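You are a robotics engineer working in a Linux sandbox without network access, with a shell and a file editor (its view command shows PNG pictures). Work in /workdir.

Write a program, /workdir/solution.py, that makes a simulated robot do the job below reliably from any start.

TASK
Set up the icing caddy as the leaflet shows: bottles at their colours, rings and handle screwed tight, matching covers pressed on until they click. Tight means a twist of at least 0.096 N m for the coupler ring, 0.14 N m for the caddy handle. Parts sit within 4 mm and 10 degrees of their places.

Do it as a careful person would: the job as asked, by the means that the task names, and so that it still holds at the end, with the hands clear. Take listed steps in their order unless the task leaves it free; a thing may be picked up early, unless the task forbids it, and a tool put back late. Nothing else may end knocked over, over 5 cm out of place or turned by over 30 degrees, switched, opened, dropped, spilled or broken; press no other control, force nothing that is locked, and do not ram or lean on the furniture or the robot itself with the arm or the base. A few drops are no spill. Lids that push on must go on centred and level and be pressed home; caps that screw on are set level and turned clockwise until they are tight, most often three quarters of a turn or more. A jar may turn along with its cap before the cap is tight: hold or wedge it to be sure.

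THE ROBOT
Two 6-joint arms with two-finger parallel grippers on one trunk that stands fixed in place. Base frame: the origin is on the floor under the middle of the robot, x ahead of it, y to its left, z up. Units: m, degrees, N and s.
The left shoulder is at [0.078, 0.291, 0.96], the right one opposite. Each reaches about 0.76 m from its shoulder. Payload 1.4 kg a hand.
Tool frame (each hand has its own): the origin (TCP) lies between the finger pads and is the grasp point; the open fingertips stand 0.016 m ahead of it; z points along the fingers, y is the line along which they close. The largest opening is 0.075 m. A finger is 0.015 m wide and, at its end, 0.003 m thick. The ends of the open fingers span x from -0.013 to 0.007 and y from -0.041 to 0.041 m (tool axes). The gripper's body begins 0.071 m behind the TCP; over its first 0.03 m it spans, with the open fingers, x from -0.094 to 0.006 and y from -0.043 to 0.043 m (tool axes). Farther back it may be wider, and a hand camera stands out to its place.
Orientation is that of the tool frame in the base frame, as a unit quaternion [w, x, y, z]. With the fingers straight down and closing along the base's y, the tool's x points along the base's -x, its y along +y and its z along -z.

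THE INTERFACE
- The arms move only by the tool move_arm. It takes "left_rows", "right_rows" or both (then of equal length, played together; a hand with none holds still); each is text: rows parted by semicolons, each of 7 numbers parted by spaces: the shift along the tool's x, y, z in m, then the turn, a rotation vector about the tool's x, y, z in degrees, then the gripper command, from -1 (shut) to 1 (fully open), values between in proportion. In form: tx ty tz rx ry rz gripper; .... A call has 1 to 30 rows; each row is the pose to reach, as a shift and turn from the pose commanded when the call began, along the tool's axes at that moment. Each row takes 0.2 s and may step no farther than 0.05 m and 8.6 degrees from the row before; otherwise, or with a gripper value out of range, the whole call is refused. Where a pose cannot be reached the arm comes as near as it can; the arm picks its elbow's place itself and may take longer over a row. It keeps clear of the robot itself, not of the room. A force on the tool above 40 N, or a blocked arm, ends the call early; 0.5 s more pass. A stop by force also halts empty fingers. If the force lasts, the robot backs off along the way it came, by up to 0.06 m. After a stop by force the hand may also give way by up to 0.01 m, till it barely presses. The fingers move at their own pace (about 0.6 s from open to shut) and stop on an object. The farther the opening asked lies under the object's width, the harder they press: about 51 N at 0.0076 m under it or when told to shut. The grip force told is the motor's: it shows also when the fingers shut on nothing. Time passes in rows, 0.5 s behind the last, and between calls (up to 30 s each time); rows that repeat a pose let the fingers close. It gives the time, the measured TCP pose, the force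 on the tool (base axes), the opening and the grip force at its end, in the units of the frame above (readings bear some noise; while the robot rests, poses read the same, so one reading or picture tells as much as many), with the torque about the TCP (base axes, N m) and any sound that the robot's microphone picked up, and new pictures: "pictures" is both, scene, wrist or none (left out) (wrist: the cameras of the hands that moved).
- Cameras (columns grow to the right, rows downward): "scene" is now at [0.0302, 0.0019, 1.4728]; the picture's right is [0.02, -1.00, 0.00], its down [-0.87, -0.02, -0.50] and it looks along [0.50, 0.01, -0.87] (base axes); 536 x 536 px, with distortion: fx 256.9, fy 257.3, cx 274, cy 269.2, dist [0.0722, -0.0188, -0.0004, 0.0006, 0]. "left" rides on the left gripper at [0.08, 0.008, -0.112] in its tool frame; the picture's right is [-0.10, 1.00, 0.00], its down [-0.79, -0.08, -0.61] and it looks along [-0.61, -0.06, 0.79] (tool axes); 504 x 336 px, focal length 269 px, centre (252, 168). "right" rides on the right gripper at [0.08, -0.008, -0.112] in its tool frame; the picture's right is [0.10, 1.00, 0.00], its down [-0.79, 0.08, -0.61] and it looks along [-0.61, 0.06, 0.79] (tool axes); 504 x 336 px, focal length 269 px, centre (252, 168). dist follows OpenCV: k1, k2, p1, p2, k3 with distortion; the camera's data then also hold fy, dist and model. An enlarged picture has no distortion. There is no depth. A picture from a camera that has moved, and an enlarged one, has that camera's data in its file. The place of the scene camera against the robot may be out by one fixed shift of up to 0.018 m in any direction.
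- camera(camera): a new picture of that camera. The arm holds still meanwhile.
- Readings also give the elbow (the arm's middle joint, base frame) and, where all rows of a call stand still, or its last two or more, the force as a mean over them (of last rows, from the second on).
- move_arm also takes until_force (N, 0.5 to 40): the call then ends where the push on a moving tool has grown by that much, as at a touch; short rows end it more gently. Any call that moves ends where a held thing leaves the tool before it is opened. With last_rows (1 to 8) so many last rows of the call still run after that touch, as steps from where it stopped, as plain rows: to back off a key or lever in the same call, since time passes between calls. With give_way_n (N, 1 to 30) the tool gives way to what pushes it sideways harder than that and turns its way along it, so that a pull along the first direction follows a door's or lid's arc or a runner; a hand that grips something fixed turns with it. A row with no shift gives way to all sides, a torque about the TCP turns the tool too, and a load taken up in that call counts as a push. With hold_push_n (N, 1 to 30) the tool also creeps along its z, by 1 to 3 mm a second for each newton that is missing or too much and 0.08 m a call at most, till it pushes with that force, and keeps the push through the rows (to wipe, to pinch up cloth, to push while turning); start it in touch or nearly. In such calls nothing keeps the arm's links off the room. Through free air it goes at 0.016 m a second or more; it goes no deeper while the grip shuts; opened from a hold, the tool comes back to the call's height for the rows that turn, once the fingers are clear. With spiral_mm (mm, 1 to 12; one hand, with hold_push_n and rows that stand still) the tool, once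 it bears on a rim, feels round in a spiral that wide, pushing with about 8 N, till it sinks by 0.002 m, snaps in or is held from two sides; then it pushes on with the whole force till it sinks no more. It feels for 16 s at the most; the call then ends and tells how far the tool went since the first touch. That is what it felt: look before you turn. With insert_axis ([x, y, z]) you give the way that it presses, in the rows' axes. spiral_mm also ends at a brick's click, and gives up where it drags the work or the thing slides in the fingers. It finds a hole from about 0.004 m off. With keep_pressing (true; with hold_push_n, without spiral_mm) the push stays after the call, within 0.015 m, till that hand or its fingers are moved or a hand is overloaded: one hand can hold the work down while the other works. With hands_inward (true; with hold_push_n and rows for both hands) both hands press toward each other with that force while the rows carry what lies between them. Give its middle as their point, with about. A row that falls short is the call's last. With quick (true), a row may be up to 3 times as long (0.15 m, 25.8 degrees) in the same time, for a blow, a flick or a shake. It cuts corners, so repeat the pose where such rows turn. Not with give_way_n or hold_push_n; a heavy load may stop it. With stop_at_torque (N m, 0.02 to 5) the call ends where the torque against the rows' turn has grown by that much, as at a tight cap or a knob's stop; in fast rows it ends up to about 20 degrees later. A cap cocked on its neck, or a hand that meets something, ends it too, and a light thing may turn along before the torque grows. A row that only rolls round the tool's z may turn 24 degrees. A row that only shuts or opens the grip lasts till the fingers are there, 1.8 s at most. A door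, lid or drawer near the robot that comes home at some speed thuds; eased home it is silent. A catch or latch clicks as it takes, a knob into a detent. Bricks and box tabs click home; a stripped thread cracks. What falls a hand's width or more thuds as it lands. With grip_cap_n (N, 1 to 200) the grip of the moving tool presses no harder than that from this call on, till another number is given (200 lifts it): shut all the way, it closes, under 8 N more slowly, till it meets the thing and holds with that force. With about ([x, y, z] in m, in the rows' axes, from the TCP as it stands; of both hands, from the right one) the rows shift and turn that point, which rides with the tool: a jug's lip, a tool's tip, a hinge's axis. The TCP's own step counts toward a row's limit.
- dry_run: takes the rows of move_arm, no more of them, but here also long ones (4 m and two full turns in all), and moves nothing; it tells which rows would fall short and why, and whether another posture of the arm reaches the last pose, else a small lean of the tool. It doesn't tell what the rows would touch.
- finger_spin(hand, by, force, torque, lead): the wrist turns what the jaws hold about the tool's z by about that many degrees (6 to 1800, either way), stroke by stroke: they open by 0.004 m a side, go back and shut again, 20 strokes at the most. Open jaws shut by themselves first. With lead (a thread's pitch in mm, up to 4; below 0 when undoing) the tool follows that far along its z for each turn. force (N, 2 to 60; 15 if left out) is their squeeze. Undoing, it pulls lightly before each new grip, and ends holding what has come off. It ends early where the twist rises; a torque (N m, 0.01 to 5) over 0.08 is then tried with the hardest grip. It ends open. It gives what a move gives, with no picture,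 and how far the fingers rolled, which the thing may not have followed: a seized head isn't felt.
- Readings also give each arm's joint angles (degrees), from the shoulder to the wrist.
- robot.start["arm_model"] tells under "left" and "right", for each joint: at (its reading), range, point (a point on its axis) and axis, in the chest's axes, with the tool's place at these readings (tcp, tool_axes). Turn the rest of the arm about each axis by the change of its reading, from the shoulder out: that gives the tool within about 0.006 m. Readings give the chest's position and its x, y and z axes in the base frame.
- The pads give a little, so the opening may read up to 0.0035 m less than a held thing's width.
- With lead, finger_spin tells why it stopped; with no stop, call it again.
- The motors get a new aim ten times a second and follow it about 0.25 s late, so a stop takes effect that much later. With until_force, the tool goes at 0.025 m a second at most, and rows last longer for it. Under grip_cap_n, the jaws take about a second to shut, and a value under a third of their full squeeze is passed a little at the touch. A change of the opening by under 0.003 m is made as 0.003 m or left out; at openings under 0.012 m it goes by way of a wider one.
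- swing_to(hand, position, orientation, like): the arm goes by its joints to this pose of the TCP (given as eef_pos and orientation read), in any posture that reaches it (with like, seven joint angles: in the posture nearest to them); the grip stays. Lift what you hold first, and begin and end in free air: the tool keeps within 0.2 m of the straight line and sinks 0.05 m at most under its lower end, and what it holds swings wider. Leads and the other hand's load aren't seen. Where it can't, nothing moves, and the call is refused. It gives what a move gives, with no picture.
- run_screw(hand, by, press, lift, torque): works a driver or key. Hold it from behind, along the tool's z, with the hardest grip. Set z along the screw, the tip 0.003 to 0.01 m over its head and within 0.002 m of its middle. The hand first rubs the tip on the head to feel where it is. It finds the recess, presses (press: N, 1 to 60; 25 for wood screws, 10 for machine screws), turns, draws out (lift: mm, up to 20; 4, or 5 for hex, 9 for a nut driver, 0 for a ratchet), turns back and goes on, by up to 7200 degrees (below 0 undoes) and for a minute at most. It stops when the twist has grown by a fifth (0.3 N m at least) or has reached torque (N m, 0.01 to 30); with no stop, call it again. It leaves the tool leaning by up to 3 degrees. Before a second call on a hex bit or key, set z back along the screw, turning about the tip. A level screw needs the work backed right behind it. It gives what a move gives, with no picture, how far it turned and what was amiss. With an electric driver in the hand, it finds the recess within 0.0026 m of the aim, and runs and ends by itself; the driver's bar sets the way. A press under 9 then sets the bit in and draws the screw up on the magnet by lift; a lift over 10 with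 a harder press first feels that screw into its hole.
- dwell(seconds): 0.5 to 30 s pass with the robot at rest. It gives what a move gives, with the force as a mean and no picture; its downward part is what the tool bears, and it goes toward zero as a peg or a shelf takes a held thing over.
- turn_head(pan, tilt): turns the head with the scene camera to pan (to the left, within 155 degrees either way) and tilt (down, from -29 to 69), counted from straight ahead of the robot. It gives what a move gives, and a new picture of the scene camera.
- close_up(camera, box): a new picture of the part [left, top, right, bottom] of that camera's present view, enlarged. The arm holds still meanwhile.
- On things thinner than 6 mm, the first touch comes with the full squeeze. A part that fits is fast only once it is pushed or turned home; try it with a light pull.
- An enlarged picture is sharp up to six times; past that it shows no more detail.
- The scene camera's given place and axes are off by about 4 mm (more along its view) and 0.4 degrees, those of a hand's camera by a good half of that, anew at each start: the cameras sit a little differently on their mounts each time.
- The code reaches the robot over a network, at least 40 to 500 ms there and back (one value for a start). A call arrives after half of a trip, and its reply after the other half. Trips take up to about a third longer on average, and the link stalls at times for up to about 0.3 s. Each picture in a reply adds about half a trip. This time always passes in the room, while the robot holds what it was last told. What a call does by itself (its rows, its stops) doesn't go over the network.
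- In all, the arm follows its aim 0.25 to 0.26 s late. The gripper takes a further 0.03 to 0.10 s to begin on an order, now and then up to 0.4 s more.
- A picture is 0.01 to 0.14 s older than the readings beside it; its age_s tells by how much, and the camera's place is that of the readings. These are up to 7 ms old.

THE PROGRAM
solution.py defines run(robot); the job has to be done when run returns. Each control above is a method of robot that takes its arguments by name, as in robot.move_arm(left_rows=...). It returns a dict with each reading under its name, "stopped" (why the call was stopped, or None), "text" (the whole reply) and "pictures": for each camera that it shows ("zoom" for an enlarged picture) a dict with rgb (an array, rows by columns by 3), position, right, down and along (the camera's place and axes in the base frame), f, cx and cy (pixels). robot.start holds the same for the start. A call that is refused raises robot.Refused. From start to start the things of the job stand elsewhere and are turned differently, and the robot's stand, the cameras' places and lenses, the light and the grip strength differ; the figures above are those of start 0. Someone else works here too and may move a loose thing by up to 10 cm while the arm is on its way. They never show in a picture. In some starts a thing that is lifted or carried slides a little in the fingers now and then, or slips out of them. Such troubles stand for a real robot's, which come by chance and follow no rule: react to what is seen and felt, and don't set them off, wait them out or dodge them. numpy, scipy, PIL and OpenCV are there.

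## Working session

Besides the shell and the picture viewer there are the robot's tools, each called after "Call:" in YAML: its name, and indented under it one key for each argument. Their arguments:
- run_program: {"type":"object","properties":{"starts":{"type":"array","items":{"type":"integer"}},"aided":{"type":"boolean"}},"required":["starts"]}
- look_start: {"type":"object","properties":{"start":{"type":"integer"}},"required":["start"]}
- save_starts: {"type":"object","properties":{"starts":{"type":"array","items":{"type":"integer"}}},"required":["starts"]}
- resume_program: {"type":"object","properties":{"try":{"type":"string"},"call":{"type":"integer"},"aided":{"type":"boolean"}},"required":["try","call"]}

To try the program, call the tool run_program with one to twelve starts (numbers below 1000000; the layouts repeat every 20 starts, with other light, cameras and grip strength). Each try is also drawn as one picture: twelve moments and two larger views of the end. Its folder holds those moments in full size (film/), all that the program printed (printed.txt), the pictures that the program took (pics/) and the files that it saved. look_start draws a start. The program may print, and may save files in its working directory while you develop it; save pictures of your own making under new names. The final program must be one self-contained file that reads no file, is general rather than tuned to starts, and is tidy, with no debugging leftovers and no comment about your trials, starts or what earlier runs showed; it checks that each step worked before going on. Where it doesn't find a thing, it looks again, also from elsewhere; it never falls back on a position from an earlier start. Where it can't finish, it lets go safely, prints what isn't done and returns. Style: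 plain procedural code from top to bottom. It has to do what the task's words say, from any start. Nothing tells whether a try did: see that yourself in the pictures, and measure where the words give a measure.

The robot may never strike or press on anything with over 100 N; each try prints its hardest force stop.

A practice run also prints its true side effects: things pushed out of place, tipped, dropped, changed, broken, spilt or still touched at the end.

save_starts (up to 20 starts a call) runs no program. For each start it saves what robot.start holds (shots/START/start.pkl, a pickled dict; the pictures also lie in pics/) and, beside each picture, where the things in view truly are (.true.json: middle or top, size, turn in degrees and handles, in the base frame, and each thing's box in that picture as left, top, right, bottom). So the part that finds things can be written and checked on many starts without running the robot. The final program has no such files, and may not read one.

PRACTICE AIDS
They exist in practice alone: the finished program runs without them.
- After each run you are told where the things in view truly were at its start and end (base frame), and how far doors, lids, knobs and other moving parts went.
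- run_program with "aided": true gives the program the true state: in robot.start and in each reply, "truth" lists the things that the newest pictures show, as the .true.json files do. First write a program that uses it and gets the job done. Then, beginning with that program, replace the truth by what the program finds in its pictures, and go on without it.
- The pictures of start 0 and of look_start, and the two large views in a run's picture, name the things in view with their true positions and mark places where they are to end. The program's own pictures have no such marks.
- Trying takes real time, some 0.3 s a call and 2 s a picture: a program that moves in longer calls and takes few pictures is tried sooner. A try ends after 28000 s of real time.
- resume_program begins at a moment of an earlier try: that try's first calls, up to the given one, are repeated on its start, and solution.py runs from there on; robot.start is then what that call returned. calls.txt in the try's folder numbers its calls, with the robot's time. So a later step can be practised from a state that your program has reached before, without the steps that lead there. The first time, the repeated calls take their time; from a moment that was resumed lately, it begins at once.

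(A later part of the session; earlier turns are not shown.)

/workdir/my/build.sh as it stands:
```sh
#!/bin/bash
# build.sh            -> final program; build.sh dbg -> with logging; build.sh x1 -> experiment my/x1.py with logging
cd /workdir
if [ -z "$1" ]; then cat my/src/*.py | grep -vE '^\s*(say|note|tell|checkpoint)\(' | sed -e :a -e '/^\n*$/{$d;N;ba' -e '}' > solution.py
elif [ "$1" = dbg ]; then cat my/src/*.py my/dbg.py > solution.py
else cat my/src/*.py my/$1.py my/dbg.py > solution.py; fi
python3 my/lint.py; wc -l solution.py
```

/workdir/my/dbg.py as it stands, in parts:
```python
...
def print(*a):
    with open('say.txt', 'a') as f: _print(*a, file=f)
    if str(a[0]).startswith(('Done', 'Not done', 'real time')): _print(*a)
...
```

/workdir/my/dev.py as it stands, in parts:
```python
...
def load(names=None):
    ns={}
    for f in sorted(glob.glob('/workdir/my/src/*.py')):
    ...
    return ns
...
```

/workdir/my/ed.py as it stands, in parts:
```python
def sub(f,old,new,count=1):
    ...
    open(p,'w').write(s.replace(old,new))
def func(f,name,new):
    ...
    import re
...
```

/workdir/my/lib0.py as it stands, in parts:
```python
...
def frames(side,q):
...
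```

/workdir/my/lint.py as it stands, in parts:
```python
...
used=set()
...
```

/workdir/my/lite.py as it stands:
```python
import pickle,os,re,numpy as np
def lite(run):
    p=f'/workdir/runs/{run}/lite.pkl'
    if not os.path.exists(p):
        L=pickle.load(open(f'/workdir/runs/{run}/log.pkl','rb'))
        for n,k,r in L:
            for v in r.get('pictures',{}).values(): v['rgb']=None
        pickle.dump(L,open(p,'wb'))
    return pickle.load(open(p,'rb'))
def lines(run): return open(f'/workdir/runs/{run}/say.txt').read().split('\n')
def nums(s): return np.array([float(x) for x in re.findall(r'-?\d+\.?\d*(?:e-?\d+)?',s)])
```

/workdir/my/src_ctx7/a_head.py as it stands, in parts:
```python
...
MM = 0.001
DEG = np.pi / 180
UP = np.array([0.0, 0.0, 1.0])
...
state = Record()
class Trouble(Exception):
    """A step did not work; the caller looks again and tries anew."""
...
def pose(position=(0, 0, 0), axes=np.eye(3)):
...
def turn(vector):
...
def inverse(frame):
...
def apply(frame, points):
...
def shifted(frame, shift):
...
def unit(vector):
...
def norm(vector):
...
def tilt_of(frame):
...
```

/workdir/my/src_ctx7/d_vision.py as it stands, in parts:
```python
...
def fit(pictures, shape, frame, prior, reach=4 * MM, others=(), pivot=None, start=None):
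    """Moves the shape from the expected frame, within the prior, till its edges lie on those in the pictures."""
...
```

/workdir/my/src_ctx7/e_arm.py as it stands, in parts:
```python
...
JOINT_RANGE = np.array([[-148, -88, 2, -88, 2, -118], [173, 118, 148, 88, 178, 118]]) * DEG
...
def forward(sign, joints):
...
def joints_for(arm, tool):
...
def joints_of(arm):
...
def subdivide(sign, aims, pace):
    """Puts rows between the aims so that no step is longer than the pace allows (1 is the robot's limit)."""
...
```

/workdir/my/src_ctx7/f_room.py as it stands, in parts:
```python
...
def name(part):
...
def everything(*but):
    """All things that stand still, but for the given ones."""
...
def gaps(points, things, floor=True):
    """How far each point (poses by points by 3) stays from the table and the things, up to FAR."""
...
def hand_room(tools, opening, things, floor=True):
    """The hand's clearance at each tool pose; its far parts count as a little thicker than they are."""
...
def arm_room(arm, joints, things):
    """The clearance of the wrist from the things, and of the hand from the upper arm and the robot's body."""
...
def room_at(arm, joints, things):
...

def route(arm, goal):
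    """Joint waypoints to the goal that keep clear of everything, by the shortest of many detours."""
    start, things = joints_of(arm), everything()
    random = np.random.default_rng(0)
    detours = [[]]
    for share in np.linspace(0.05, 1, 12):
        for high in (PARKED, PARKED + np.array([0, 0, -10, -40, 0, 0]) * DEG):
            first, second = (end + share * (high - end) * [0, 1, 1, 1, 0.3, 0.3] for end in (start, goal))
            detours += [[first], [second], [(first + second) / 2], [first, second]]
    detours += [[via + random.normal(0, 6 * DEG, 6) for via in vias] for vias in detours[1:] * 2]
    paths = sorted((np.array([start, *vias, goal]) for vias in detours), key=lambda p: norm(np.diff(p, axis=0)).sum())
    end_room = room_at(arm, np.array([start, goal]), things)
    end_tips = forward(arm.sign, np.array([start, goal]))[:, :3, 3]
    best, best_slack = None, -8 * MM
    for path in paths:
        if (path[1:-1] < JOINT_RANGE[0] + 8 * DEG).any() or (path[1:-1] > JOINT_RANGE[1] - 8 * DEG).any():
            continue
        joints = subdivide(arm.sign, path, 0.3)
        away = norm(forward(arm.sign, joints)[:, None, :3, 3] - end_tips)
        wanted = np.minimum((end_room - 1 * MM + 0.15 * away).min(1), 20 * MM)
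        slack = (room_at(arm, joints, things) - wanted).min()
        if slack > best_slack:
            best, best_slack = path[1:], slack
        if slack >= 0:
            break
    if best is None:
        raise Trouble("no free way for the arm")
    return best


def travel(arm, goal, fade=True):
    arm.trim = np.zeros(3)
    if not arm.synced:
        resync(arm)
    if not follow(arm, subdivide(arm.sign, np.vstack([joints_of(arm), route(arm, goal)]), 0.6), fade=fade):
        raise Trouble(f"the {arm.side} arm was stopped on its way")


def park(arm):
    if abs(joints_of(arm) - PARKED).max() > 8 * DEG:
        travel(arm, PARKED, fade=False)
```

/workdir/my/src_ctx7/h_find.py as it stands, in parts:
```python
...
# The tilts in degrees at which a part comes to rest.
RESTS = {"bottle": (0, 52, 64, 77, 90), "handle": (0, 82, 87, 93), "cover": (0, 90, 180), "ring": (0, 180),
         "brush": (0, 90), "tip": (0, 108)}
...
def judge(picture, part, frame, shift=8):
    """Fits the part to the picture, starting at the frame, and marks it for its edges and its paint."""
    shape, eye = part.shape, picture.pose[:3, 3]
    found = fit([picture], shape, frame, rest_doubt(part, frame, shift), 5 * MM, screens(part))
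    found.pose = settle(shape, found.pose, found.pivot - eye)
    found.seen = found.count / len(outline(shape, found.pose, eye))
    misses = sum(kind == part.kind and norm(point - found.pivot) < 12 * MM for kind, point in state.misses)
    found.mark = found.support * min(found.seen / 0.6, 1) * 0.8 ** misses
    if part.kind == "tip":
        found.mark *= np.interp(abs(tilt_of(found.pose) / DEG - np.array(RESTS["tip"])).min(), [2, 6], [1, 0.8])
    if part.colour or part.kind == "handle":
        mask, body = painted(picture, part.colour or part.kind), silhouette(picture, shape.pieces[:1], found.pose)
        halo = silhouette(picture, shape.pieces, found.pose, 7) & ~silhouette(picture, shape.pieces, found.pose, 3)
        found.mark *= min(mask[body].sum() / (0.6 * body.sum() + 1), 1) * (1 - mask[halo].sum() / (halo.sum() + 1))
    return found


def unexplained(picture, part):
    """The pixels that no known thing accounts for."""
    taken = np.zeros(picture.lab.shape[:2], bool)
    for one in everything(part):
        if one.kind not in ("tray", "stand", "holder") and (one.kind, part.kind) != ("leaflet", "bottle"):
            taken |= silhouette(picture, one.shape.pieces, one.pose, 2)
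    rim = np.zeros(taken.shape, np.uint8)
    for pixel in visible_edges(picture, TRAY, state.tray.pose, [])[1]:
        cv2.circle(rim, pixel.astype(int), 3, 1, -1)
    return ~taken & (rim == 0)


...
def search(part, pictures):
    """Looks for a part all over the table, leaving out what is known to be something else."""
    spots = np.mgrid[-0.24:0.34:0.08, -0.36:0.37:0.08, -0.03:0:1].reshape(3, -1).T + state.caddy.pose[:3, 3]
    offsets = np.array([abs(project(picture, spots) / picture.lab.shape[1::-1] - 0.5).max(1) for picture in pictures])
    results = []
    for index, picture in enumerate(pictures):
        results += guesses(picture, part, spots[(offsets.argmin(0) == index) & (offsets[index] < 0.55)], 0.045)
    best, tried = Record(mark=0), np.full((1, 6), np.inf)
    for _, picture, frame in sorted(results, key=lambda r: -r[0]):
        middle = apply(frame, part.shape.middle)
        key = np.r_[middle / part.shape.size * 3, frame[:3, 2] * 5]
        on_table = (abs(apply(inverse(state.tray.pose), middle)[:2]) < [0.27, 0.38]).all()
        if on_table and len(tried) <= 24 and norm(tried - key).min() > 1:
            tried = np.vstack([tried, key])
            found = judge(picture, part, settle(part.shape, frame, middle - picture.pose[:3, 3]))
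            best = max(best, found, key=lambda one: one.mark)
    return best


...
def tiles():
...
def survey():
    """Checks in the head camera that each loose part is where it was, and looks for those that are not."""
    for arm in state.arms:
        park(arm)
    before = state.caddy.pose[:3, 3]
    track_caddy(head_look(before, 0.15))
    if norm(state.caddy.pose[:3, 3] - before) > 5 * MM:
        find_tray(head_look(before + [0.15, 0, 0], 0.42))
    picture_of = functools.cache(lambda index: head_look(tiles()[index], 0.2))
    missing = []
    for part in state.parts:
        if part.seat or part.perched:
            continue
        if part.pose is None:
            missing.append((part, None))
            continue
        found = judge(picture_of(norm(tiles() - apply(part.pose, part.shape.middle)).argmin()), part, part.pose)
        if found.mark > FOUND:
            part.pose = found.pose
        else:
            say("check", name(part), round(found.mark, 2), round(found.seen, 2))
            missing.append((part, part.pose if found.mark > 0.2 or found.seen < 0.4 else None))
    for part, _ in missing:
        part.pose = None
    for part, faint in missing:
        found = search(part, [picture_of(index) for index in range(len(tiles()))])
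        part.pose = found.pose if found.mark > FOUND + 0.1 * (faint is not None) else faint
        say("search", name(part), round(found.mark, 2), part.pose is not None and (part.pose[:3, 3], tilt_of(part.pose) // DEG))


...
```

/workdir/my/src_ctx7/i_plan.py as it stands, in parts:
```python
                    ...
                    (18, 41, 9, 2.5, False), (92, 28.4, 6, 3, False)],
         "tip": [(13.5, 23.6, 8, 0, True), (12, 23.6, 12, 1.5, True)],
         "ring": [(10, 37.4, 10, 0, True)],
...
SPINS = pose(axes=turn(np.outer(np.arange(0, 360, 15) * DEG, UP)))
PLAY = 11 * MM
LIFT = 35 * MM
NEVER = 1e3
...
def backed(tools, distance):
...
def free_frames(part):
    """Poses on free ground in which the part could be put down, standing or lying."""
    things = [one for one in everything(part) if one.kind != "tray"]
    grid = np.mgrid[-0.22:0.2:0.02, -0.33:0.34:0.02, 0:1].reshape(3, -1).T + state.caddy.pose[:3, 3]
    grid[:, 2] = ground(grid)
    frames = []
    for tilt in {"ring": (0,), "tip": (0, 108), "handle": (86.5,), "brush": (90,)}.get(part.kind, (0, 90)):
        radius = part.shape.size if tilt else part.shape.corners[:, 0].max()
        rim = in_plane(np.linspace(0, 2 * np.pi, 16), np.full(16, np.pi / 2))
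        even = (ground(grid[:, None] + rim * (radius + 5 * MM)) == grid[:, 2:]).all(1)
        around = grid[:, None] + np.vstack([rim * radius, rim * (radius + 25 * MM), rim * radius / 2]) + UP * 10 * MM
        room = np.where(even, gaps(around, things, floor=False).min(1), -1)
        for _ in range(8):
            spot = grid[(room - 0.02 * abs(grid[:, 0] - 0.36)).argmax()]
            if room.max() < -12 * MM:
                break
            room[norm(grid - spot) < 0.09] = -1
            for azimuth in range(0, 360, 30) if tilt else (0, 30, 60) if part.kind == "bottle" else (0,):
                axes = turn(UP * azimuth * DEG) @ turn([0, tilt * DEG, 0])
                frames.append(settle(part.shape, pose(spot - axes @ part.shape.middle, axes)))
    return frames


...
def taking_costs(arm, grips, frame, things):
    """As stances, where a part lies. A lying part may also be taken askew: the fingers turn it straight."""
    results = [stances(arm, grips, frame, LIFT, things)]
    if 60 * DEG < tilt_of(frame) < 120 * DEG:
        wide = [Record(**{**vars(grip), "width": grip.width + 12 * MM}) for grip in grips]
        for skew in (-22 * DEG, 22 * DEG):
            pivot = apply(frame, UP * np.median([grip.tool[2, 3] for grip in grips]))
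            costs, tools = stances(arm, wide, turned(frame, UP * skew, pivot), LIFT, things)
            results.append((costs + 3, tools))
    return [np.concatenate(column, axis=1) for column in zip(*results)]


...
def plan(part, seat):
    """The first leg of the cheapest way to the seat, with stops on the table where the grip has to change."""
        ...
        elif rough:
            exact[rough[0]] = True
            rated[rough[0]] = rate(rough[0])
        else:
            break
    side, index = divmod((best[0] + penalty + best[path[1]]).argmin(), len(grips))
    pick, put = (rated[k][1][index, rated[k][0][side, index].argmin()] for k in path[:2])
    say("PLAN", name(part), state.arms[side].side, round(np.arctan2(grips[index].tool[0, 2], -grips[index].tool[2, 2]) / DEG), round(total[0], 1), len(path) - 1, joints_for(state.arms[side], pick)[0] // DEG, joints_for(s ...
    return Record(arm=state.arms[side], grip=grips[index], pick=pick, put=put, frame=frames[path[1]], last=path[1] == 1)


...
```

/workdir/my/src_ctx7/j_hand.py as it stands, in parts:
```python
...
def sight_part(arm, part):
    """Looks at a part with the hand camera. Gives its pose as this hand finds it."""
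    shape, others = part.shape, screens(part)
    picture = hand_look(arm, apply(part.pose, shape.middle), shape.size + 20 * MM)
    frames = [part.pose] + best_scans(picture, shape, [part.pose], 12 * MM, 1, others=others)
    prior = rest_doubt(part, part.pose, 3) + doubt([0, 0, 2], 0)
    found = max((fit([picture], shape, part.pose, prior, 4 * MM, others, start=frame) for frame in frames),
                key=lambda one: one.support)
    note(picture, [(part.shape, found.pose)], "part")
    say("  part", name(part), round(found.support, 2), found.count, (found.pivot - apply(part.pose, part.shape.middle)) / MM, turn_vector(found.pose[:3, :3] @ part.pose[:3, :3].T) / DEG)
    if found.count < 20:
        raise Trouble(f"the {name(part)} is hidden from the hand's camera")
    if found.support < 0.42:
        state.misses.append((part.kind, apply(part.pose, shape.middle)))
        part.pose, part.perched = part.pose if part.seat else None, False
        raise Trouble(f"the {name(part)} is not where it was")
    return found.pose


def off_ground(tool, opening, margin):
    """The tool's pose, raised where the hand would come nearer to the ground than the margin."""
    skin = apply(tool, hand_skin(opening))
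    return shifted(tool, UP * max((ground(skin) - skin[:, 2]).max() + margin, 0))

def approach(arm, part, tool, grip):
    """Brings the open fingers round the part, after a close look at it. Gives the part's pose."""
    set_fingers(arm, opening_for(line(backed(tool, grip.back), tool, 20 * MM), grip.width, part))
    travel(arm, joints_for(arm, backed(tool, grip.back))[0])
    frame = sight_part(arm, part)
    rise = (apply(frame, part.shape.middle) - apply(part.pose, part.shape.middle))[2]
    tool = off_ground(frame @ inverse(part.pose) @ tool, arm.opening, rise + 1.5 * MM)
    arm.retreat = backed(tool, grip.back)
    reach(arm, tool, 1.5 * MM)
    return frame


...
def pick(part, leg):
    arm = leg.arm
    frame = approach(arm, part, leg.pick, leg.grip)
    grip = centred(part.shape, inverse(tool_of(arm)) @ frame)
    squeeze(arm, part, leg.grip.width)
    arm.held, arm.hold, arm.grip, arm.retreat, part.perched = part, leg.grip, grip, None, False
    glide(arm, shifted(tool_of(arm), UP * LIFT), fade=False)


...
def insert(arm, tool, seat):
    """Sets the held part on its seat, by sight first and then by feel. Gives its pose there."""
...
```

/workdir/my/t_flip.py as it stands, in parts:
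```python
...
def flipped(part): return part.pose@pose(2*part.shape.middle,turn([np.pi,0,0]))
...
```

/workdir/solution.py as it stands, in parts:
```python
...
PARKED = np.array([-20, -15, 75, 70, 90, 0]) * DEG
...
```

```bash
cd /workdir; cp -r my/src my/src_ctx7; cat my/ed.py; cat my/t_seq.py; cat my/t_flip.py; cat my/t_plan.py; cat my/resume.py
```

```text
def sub(f,old,new,count=1):
    p='/workdir/my/src/'+f; s=open(p).read(); assert s.count(old)>=1,(f,old[:60]); assert count!=1 or s.count(old)==1,('many',f,old[:60])
    open(p,'w').write(s.replace(old,new))
def func(f,name,new):
    "replaces a top-level def"
    import re
    p='/workdir/my/src/'+f; s=open(p).read(); m=re.search(rf'^def {name}\(.*?(?=\n\n\n|\n*\Z)',s,re.S|re.M); assert m,name
    open(p,'w').write(s[:m.start()]+new.strip('\n')+s[m.end():])
# plans the whole job offline from a first checkpoint, with ideal execution
import sys; sys.path.insert(0,'/workdir/my')
from t_plan import *
import os
log=[]; ns['say']=lambda *a: log.append(a)
for run in sys.argv[1:]:
    restore(run,min(int(f[:-4]) for f in os.listdir(f'/workdir/runs/{run}/ck'))); out=[]; t=time.time()
    todo=steps()
    for kind,colour in todo:
        legs=[]
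        try:
            for _ in range(5):
                part=min((p for p in state.parts if p.kind==kind and p.colour in (None,colour) and not p.seat and p.pose is not None),key=lambda p:(tilt_of(p.pose)>.3,p.pose[0,3]))
                seat=seat_for(kind,colour); leg=plan(part,seat); a=log[-1]; legs.append(f'{a[2][0]}{a[3]}'+(f'({a[4]:.0f})' if a[4]>7 else ''))
                arm=leg.arm; arm.width=leg.grip.width+.012; arm.motors=PARKED-arm.model[:6]
                route(arm,joints_for(arm,backed(leg.pick,leg.grip.back))[0])
                arm.motors=joints_for(arm,shifted(leg.pick,UP*LIFT))[0]-arm.model[:6]; arm.held=part; arm.grip=inverse(leg.pick)@part.pose; arm.width=leg.grip.width
                try: route(arm,joints_for(arm,shifted(leg.put,UP*(seat.lift if leg.last else LIFT)))[0])
                finally: arm.held=None
                part.pose=leg.frame
                if leg.last: break
            book(part,seat)
            if seat.thread:
                arm,grip,a,b=best_stroke(part); legs.append(f's{np.degrees(a-b):.0f}'); part.pose=shifted(part.pose,-UP*seat.thread.length)
        except (Trouble,ValueError) as e:
            legs.append('FAIL '+str(e)); pickle.dump(({k:v for k,v in state.__dict__.items()},part,seat),open(f'/workdir/tmp/fail_{run[9:]}_{kind}_{colour}.pkl','wb')); book(part,seat)
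        out.append(kind[:2]+':'+','.join(legs))
    print(run,round(time.time()-t),*out,flush=True)
import sys; sys.path.insert(0,'/workdir/my')
from t_plan import *
from lite import *
def flipped(part): return part.pose@pose(2*part.shape.middle,turn([np.pi,0,0]))
for run in sys.argv[1:]:
    L=pickle.load(open(f'runs/{run}/log.pkl','rb')); out=[]; head=[]; done=False
    for l in lines(run):
        m=re.match(r'=== CHECKPOINT (\d+)',l)
        if m: ck=m[1]
        m=re.match(r'\[(\d+)\]   part (\w+ )?(cover|ring) ([\d.]+)',l)
        if not m or float(m[4])<.42: continue
        n=int(m[1]); restore(run,ck); P,B,F=pickle.load(open(f'runs/{run}/dbg/{n:04d}_part.pkl','rb'))
        if m[3]=='ring' and F[0][2,3]>.83: continue
        d=dict(L[n][2]['pictures']['zoom']); d['rgb']=cv2.imdecode(d['rgb'],1); pic=make_picture(d,P,'hand',B)
        part=min((p for p in state.parts if p.kind==m[3] and p.pose is not None),key=lambda p:norm((p.pose-F[0])[:3,3])); part.pose=F[0]
        s=[fit([pic],part.shape,f,rest_doubt(part,f,3),4*MM,screens(part)).support for f in (part.pose,flipped(part))]
        out.append(f'{m[3][0]}{np.degrees(tilt_of(F[0])):.0f}:{s[0]:.2f}/{s[1]:.2f}')
    del L
    import t_find
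    L,pics=t_find.ready(run)
    for part in state.parts:
        if part.kind in('ring','cover') and part.pose is not None:
            pic=pics[norm(tiles()-part.pose[:3,3]).argmin()]
            head.append(f'{part.kind[0]}{np.degrees(tilt_of(part.pose)):.0f}:{judge(pic,part,part.pose).mark:.2f}/{judge(pic,part,flipped(part)).mark:.2f}')
    print(run,'hand',*out,'\n   head',*head,flush=True)
import sys; sys.path.insert(0,'/workdir/my')
from dev import *
np.set_printoptions(precision=1,suppress=True,linewidth=200)
ns=load(); globals().update({k:v for k,v in ns.items() if not k.startswith('__')})
def restore(run,n):
    state.__dict__.update(pickle.load(open(f'/workdir/runs/{run}/ck/{n}.pkl','rb')))
    for p in state.parts: p.shape=SHAPES[p.kind]; p.rises=0
if __name__=='__main__':
    restore(sys.argv[1],sys.argv[2]); kind,colour=sys.argv[3:5]
    part=[p for p in state.parts if p.kind==kind and p.colour==colour][0]
    print(part.pose[:3,3]*1e3,part.pose[:3,2],'leaflet',state.leaflet.pose[:3,3]*1e3,np.degrees(turn_vector(state.leaflet.pose[:3,:3])))
    grips=grips_for(kind)
    for arm in state.arms:
        for label,things in (('free',None),('all',everything(part)),('no leaflet',everything(part,state.leaflet))):
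            c,t=stances(arm,grips,part.pose,LIFT,things)
            print(arm.side,label,[(round(g.tool[2,3]*1e3),round(np.degrees(np.arctan2(g.tool[0,2],-g.tool[2,2]))),round(x,1)) for g,x in zip(grips,c.min(1)) if x<NEVER])
# resume.py RUN N [RUN N ...] : appends the checkpoints to solution.py (chosen by the robot's time)
import sys,pickle,zlib,base64,re,numpy as np
out={}
for run,n in zip(sys.argv[1::2],map(int,sys.argv[2::2])):
    d=pickle.load(open(f'/workdir/runs/{run}/ck/{n}.pkl','rb'))
    t=int(re.search(rf'CHECKPOINT {n} .* t (\d+)',open(f'/workdir/runs/{run}/say.txt').read())[1])
    out[t]=(n,base64.b64encode(zlib.compress(pickle.dumps(d))))
open('/workdir/solution.py','a').write(f'\nRESUMES = {out!r}\n')
```

```bash
cd /workdir; cat > tmp/e1.py <<'EOF'
import sys; sys.path.insert(0,'/workdir/my')
from ed import *
# skew play
sub('i_plan.py','PLAY = 11 * MM\n','PLAY, SKEW_PLAY = 11 * MM, 12 * MM\n')
sub('i_plan.py','"width": grip.width + 12 * MM}','"width": grip.width + SKEW_PLAY}')
sub('i_plan.py','''    return Record(arm=state.arms[side], grip=grips[index], pick=pick, put=put, frame=frames[path[1]], last=path[1] == 1)''',
'''    askew = rated[0][0][side, index].argmin() >= len(SPINS)
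    return Record(arm=state.arms[side], grip=grips[index], pick=pick, put=put, frame=frames[path[1]],
                  last=path[1] == 1, play=SKEW_PLAY * askew)''')
sub('j_hand.py','def approach(arm, part, tool, grip):','def approach(arm, part, tool, grip, play=0):')
sub('j_hand.py','tool, 20 * MM), grip.width, part))','tool, 20 * MM), grip.width + play, part))')
sub('j_hand.py','approach(arm, part, leg.pick, leg.grip)','approach(arm, part, leg.pick, leg.grip, leg.play)')
sub('i_plan.py','(12, 23.6, 12, 1.5, True)],','(12, 23.6, 12, 1.5, True), (9, 24.5, 13.5, 2.5, False)],')
# flips
sub('h_find.py','"ring": (0, 180),','"ring": (0, 90, 180),')
sub('i_plan.py','{"ring": (0,), "tip": (0, 108),','{"tip": (0, 108),')
sub('h_find.py','''    if part.colour or part.kind == "handle":
        mask''','''    if part.kind == "ring" and tilt_of(found.pose) > 45 * DEG:
        found.mark *= 0.85
    if part.colour or part.kind == "handle":
        mask''')
sub('h_find.py','''def unexplained(''','''def flipped(part, frame):
    return frame @ pose(2 * part.shape.middle, turn([np.pi, 0, 0]))


def either_way(picture, part, found, margin):
    """A ring or a cover looks much the same from both ends; the other way round must be better by the margin."""
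    if part.kind in ("ring", "cover"):
        other = judge(picture, part, flipped(part, found.pose))
        return other if other.mark > found.mark + margin else found
    return found


def unexplained(''')
sub('h_find.py','''            best = max(best, found, key=lambda one: one.mark)
    return best
''','''            if found.mark > 0.7 * best.mark:
                best = max(best, either_way(picture, part, found, 0), key=lambda one: one.mark)
    return best
''')
sub('h_find.py','''        found = judge(picture_of(norm(tiles() - apply(part.pose, part.shape.middle)).argmin()), part, part.pose)
''','''        picture = picture_of(norm(tiles() - apply(part.pose, part.shape.middle)).argmin())
        found = either_way(picture, part, judge(picture, part, part.pose), 0.12)
''')
sub('j_hand.py','''        raise Trouble(f"the {name(part)} is not where it was")
    return found.pose''','''        raise Trouble(f"the {name(part)} is not where it was")
    if part.kind in ("ring", "cover") and not part.seat:
        other = fit([picture], shape, flipped(part, found.pose), prior, 4 * MM, others)
        if other.support > found.support + 0.05:
            part.pose = other.pose
            raise Trouble(f"the {name(part)} lies the other way round")
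    return found.pose''')
EOF
python3 tmp/e1.py; my/build.sh dbg; cat my/t_find.py; (python3 my/t_seq.py 027_start{0,2,3,6,7,8} > tmp/seq_a.txt 2>&1 &) ; timeout 560 python3 my/t_seq.py 027_start{9,10,12,14,18} > tmp/seq_b.txt 2>&1; cat tmp/seq_a.txt tmp/seq_b.txt
```

```text
undefined experiment in run
1913 solution.py
import sys; sys.path.insert(0,'/workdir/my')
from t_plan import *
import os
def first_survey(run):
    p=f'/workdir/tmp/survey_{run}.pkl'
    if not os.path.exists(p):
        L=pickle.load(open(f'/workdir/runs/{run}/log.pkl','rb'))
        i=[n for n,k,r in L].index('turn_head'); j=next(j for j in range(i,len(L)) if L[j][0]=='move_arm')
        pickle.dump([L[0]]+L[i:j],open(p,'wb'))
    L=pickle.load(open(p,'rb'))
    for n,k,r in L:
        for v in r.get('pictures',{}).values(): v['rgb']=cv2.imdecode(v['rgb'],1)
    return L
def ready(run):
    L=first_survey(run); n=min(int(f[:-4]) for f in os.listdir(f'/workdir/runs/{run}/ck')); restore(run,n)
    pics=[make_picture(r['pictures']['zoom'],state.head_error@camera_pose(r['pictures']['zoom']),'scene',[]) for n,k,r in L[-6:]]
    return L,pics
if __name__=='__main__':
  for run in sys.argv[2:]:
    L,pics=ready(run); T=truths(L); W=to_world(ns,L); kinds=sys.argv[1].split(',')
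    for p in state.parts:
        if p.kind in kinds: p.pose=None
    out=[]; state.parts+=[thing('tip',SHAPES['tip'],None)]*('tip' in kinds)
    for p in state.parts:
        if p.kind not in kinds: continue
        f=search(p,pics)
        if f.mark==0: out.append('none'); continue
        mid=apply(inverse(W),apply(f.pose,p.shape.middle)); t=min((t for t in T if t['name'].endswith(p.kind)),key=lambda t:norm(mid-t['centre']))
        d=norm(mid-t['centre'])*1e3; bad=d>12 or abs(t['tilt']-np.degrees(tilt_of(f.pose)))>25
        out.append(f"{f.mark:.2f}/{np.degrees(tilt_of(f.pose)):.0f}"+(f" BAD({d:.0f}mm,{t['tilt']}, at {mid[:2]*1e3})" if bad else ''))
        if f.mark>FOUND: p.pose=f.pose
    print(run,*out,flush=True)
027_start0 58 br:l30 bo:l40 bo:l-100(11),l50 bo:r30 bo:l30 ti:l50 ti:l40 ti:l40 ti:r-60(11) ri:r40,s120 ri:r30,s135 ri:r20,s195 ri:r20,s210 co:r-50(10),l60 co:r70 co:r40 co:r-90(10),r60 ha:l70,s135
027_start2 49 br:l30 bo:l30 bo:l30 bo:l20 bo:l30 ti:l30 ti:l30 ti:r40(9) ti:l-90(14),r70 ri:l30,s210 ri:l30,s150 ri:r30,s195 ri:r20,s195 co:r50 co:r-90(10),r60 co:r90(12),r60 co:r-40 ha:l60,s150
027_start3 54 br:l30 bo:l140(11),r50 bo:l30 bo:l30 bo:l120(10),l60 ti:l40 ti:l50 ti:r20 ti:r110(16),r70(7) ri:r30,s120 ri:r30,s150 ri:r20,s165 ri:r20,s195 co:r50(8) co:r-50 co:r40 co:r180(10),r60 ha:l50,s135
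027_start6 59 br:l30 bo:l50 bo:r30 bo:l-100(14),r-40 bo:l30 ti:l40 ti:r20 ti:r20 ti:r-100(13),l70 ri:r30,s120 ri:r20,s150 ri:r20,s195 ri:r20,s195 co:r-40 co:r-40 co:r-40 co:r70 ha:r60,s150
027_start7 56 br:l30 bo:l30 bo:l30 bo:r40 bo:l30 ti:l30 ti:r30 ti:r110(16),r70 ti:r140(16),r70 ri:l50,s150 ri:r30,s135 ri:r30,s195 ri:r20,s195 co:r40 co:r-40 co:r40 co:r40 ha:l-90(10),l50,s135
027_start9 58 br:l30 bo:l40 bo:r40 bo:r40 bo:l30 ti:l40 ti:r-110(13),r70 ti:r110(17),r70 ti:r110(15),r70(7) ri:r40,s135 ri:r30,s135 ri:r20,s195 ri:FAIL no grip reaches the ring co:r90(13),r60 co:r180(10),r60 co:r60 co:r60(7) ha:l70,s135
027_start10 48 br:l30 bo:l40 bo:r90(10),r50 bo:l-100(11),r-40 bo:l30 ti:l50 ti:r30 ti:r20 ti:r30 ri:r30,s120 ri:r30,s150 ri:r20,s195 ri:r20,s210 co:r70 co:r-40 co:r40 co:r180(10),r60 ha:l60,s135
027_start12 74 br:l30 bo:l120(13),l50 bo:l30 bo:l20 bo:l30 ti:l50 ti:l40 ti:r30 ti:r120(18),r70(7) ri:r30,s135 ri:r30,s150 ri:r20,s195 ri:r20,s195 co:r90(10),r60 co:r140(16),l60,FAIL no free way for the arm co:r40 co:r40 ha:l50,s135
027_start14 72 br:l30 bo:l50 bo:l-100(10),l50 bo:FAIL no grip reaches the blue bottle bo:l30 ti:l50 ti:r20 ti:r30 ti:r30 ri:r30,s150 ri:r20,s195 ri:r20,s195 ri:r20,s195 co:r180(13),r60 co:r90(10),r60 co:r40 co:r100(10),r60 ha:r50,s150
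027_start18 70 br:l40 bo:r50 bo:r30 bo:r30 bo:l30 ti:l50 ti:r30 ti:r110(16),r70(7) ti:r140(13),l70 ri:r20,s165 ri:r20,s195 ri:r20,s195 ri:r20,s195 co:r-70(8) co:r-70(10) co:r40 co:r90(10),l60 ha:l60(8),s165
```

```bash
cd /workdir; sleep 30; tail -3 tmp/seq_a.txt | cut -c1-400; ls tmp/fail_*; cat my/t_why.py
```

```text
027_start6 59 br:l30 bo:l50 bo:r30 bo:l-100(14),r-40 bo:l30 ti:l40 ti:r20 ti:r20 ti:r-100(13),l70 ri:r30,s120 ri:r20,s150 ri:r20,s195 ri:r20,s195 co:r-40 co:r-40 co:r-40 co:r70 ha:r60,s150
027_start7 56 br:l30 bo:l30 bo:l30 bo:r40 bo:l30 ti:l30 ti:r30 ti:r110(16),r70 ti:r140(16),r70 ri:l50,s150 ri:r30,s135 ri:r30,s195 ri:r20,s195 co:r40 co:r-40 co:r40 co:r40 ha:l-90(10),l50,s135
027_start8 56 br:l30 bo:l40 bo:l30 bo:l20 bo:l110(9),l60 ti:l40 ti:l40 ti:r20 ti:r20 ri:r40,s135 ri:r30,s135 ri:r20,s195 ri:r20,s210 co:r-40(10),l40 co:r40 co:r-40 co:r40 ha:l50,s135
tmp/fail_0_cover_blue.pkl
tmp/fail_10_cover_blue.pkl
tmp/fail_12_cover_yellow.pkl
tmp/fail_14_bottle_blue.pkl
tmp/fail_14_cover_red.pkl
tmp/fail_14_cover_yellow.pkl
tmp/fail_2_cover_green.pkl
tmp/fail_6_bottle_blue.pkl
tmp/fail_7_tip_blue.pkl
tmp/fail_9_cover_red.pkl
tmp/fail_9_cover_yellow.pkl
tmp/fail_9_ring_blue.pkl
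import sys; sys.path.insert(0,'/workdir/my')
from t_plan import *
for f in sys.argv[1:]:
    d,part,seat=pickle.load(open(f,'rb')); state.__dict__.update(d); grips=grips_for(part.kind); things=everything(part)
    print(f[9:-4],apply(part.pose,part.shape.middle)*1e3,'axis az',round(np.degrees(np.arctan2(part.pose[1,2],part.pose[0,2]))),'tilt',round(np.degrees(tilt_of(part.pose))),'caddy y',round(state.caddy.pose[1,3]*1e3))
    for arm in state.arms:
        c,T=stances(arm,grips,part.pose,LIFT,None); call=taking_costs(arm,grips,part.pose,things)[0]; r,k=np.nonzero(c<NEVER); rows=[]
        for a,b in zip(r,k):
            g=grips[a]; t=T[a,b]; ways=np.array([t,shifted(t,UP*LIFT),backed(t,g.back)]); q=joints_for(arm,ways)[0]
            rooms={name(o):min(hand_room(ways,g.width+PLAY,[o],False).min(),gaps(wrist_skin(arm.sign,q)+arm.model[18:],[o],False).min()-.008) for o in things}; rooms['self']=arm_room(arm,q,[]).min()
            w=sorted(rooms,key=rooms.get); rows.append((rooms[w[0]],w[0],rooms[w[1]],w[1],np.degrees(q[0]).round()))
        rows.sort(key=lambda x:-x[0]); print('   ',arm.side,len(rows),'free',(call<NEVER).sum(),round(call.min(),1),[(round(a*1e3),b,round(c*1e3),d,q.astype(int).tolist()) for a,b,c,d,q in rows[:2]])
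```

```bash
cd /workdir; cat > tmp/t_route.py <<'EOF'
import sys; sys.path.insert(0,'/workdir/my')
from t_plan import *
d,part,seat=pickle.load(open(sys.argv[1],'rb')); state.__dict__.update(d)
leg=plan(part,seat); arm=leg.arm
print(arm.side,part.pose[:3,3]*1e3,np.degrees(tilt_of(part.pose)),'seat',seat.pose[:3,3]*1e3)
def why(arm,q):
    things=everything(); tools=shifted(forward(arm.sign,q),arm.model[18:])
    r={name(o)+str(i):hand_room(tools,arm.width,[o],False) for i,o in enumerate(things)}; r['self']=arm_room(arm,q,[]); r['wrist']=arm_room(arm,q,things)
    if arm.held: r['held']=gaps(apply(tools@arm.grip,arm.held.shape.skin),things).min(1)
    for i in range(len(q)):
        k=min(r,key=lambda k:r[k][i]); print('  ',np.degrees(q[i]).round(),k,round(r[k][i]*1e3,1))
arm.width=leg.grip.width+.012; arm.motors=PARKED-arm.model[:6]
g=joints_for(arm,backed(leg.pick,leg.grip.back))[0]
try: route(arm,g); print('first ok')
except Trouble: why(arm,np.linspace(joints_of(arm),g,12))
arm.motors=joints_for(arm,shifted(leg.pick,UP*LIFT))[0]-arm.model[:6]; arm.held=part; arm.grip=inverse(leg.pick)@part.pose; arm.width=leg.grip.width
g=joints_for(arm,shifted(leg.put,UP*(seat.lift if leg.last else LIFT)))[0]
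try: route(arm,g); print('second ok')
except Trouble: why(arm,np.linspace(joints_of(arm),g,12))
EOF
python3 tmp/t_route.py tmp/fail_12_cover_yellow.pkl
```

```text
Traceback (most recent call last):
  File "/workdir/tmp/t_route.py", line 4, in <module>
    leg=plan(part,seat); arm=leg.arm
  File "/workdir/my/src/i_plan.py", line 185, in plan
    say("PLAN", name(part), state.arms[side].side, round(np.arctan2(grips[index].tool[0, 2], -grips[index].tool[2, 2]) / DEG), round(total[0], 1), len(path) - 1, joints_for(state.arms[side], pick)[0] // DEG, joints_for(state.arms[side], put)[0] // DEG)
    ^^^
NameError: name 'say' is not defined
```

```bash
cd /workdir; sed -i 's/^d,part,seat=/ns["say"]=lambda *a: None\nd,part,seat=/' tmp/t_route.py; python3 tmp/t_route.py tmp/fail_12_cover_yellow.pkl
```

```text
left [344.5 214.1 770.7] 89.99999999999999 seat [526.4 -57.9 881.5]
first ok
   [-13.  22. 133.  33.  61.  75.] self 22.0
   [ -8.  22. 129.  30.  64.  69.] handle13 8.9
   [ -3.  23. 125.  27.  68.  62.] wrist -7.7
   [  2.  23. 122.  24.  72.  56.] handle13 -7.6
   [  7.  24. 118.  21.  75.  50.] handle13 -13.9
   [ 12.  24. 115.  18.  79.  44.] handle13 14.4
   [ 17.  25. 111.  15.  82.  37.] self 22.0
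   [ 22.  25. 108.  12.  86.  31.] self 22.0
   [ 27.  26. 104.   9.  90.  25.] held -2.3
   [ 32.  26. 100.   6.  93.  19.] held -6.8
   [37. 27. 97.  3. 97. 12.] red cover10 4.6
   [ 42.  27.  93.  -0. 100.   6.] held 14.3
```

```bash
cd /workdir; cat >> tmp/t_route.py <<'EOF'
s=joints_of(arm)
for high in (PARKED, PARKED + np.array([0, 0, -10, -40, 0, 0]) * DEG):
    print('up'); why(arm,np.linspace(s,s+.6*(high-s)*[0,1,1,1,.3,.3],8))
EOF
python3 tmp/t_route.py tmp/fail_12_cover_yellow.pkl | tail -18
```

```text
up
   [-13.  22. 133.  33.  61.  75.] self 22.0
   [-13.  19. 128.  36.  62.  73.] handle13 6.3
   [-13.  16. 123.  40.  62.  71.] handle13 -5.3
   [-13.  12. 118.  43.  63.  69.] handle13 -11.2
   [-13.   9. 113.  46.  64.  67.] held -13.1
   [-13.   6. 108.  49.  65.  65.] held 18.0
   [-13.   3. 103.  52.  65.  63.] self 22.0
   [-13.  -0.  98.  55.  66.  61.] self 22.0
up
   [-13.  22. 133.  33.  61.  75.] self 22.0
   [-13.  19. 127.  33.  62.  73.] handle13 -5.1
   [-13.  16. 121.  33.  62.  71.] handle13 -9.0
   [-13.  12. 115.  32.  63.  69.] handle13 -11.0
   [-13.   9. 109.  32.  64.  67.] self 22.0
   [-13.   6. 104.  32.  65.  65.] self 22.0
   [-13.   3.  98.  32.  65.  63.] self 22.0
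   [-13.  -0.  92.  31.  66.  61.] self 22.0
```

```bash
cd /workdir; cat > tmp/e2.py <<'EOF'
import sys; sys.path.insert(0,'/workdir/my')
from ed import *
sub('f_room.py','''    detours += [[via + random.normal(0, 6 * DEG, 6) for via in vias] for vias in detours[1:] * 2]
''','''    detours += [[via + random.normal(0, spread * DEG, 6) for via in vias]
                for vias in detours[1:] for spread in (6, 6, 15, 15, 25)]
''')
EOF
python3 tmp/e2.py; sed -i '/^s=joints_of/,$d' tmp/t_route.py; time python3 tmp/t_route.py tmp/fail_12_cover_yellow.pkl | head -4; my/build.sh dbg
```

```text
left [344.5 214.1 770.7] 89.99999999999999 seat [526.4 -57.9 881.5]
first ok
   [-13.  22. 133.  33.  61.  75.] self 22.0
   [ -8.  22. 129.  30.  64.  69.] handle13 8.9
undefined experiment in run
1914 solution.py
real	0m17.424s
user	0m27.777s
sys	0m0.191s
```

```bash
cd /workdir; cat > tmp/e3.py <<'EOF'
import sys; sys.path.insert(0,'/workdir/my')
from ed import *
func('f_room.py','route','''
def route(arm, goal):
    """Joint waypoints to the goal that keep clear of everything, by the shortest of many detours."""
    ends, things, random = np.array([joints_of(arm), goal]), everything(), np.random.default_rng(0)
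    end_room, end_tips = room_at(arm, ends, things), forward(arm.sign, ends)[:, :3, 3]

    def slack(joints):
        away = norm(forward(arm.sign, joints)[:, None, :3, 3] - end_tips)
        return room_at(arm, joints, things) - np.minimum((end_room - 1 * MM + 0.15 * away).min(1), 20 * MM)

    def allowed(joints):
        return ((joints > JOINT_RANGE[0] + 8 * DEG) & (joints < JOINT_RANGE[1] - 8 * DEG)).all(-1)

    def climb(joints, count):
        """Small steps that take the hand up and out of a tight spot."""
        steps = joints + 7 * DEG * unit(random.normal(size=(150, 6)))
        step = steps[(forward(arm.sign, steps)[:, 2, 3] + 10 * np.minimum(slack(steps), 0) + allowed(steps)).argmax()]
        return [joints] + climb(step, count - 1) if count else [joints]

    best, best_slack = None, -8 * MM
    for count in (0, 4, 8):
        out, back = (climb(end, count) for end in ends)
        detours = [[]]
        for share in np.linspace(0.05, 1, 12):
            for high in (PARKED, PARKED + np.array([0, 0, -10, -40, 0, 0]) * DEG):
                first, second = (end + share * (high - end) * [0, 1, 1, 1, 0.3, 0.3] for end in (out[-1], back[-1]))
                detours += [[first], [second], [(first + second) / 2], [first, second]]
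        detours += [[via + random.normal(0, 6 * DEG, 6) for via in vias] for vias in detours[1:] * 2]
        paths = [np.array(out + vias + back[::-1]) for vias in detours if all(map(allowed, vias))]
        for path in sorted(paths, key=lambda path: norm(np.diff(path, axis=0)).sum()):
            least = slack(subdivide(arm.sign, path, 0.3)).min()
            if least > best_slack:
                best, best_slack = path[1:], least
            if least >= 0:
                return best
        if best_slack > -4 * MM:
            break
    if best is None:
        raise Trouble("no free way for the arm")
    return best
''')
EOF
python3 tmp/e3.py; time python3 tmp/t_route.py tmp/fail_12_cover_yellow.pkl | head -4
```

```text
left [344.5 214.1 770.7] 89.99999999999999 seat [526.4 -57.9 881.5]
first ok
second ok
real	0m32.787s
user	0m32.165s
sys	0m0.263s
```

```bash
cd /workdir; my/build.sh dbg
```

```text
undefined experiment in run
1924 solution.py
```

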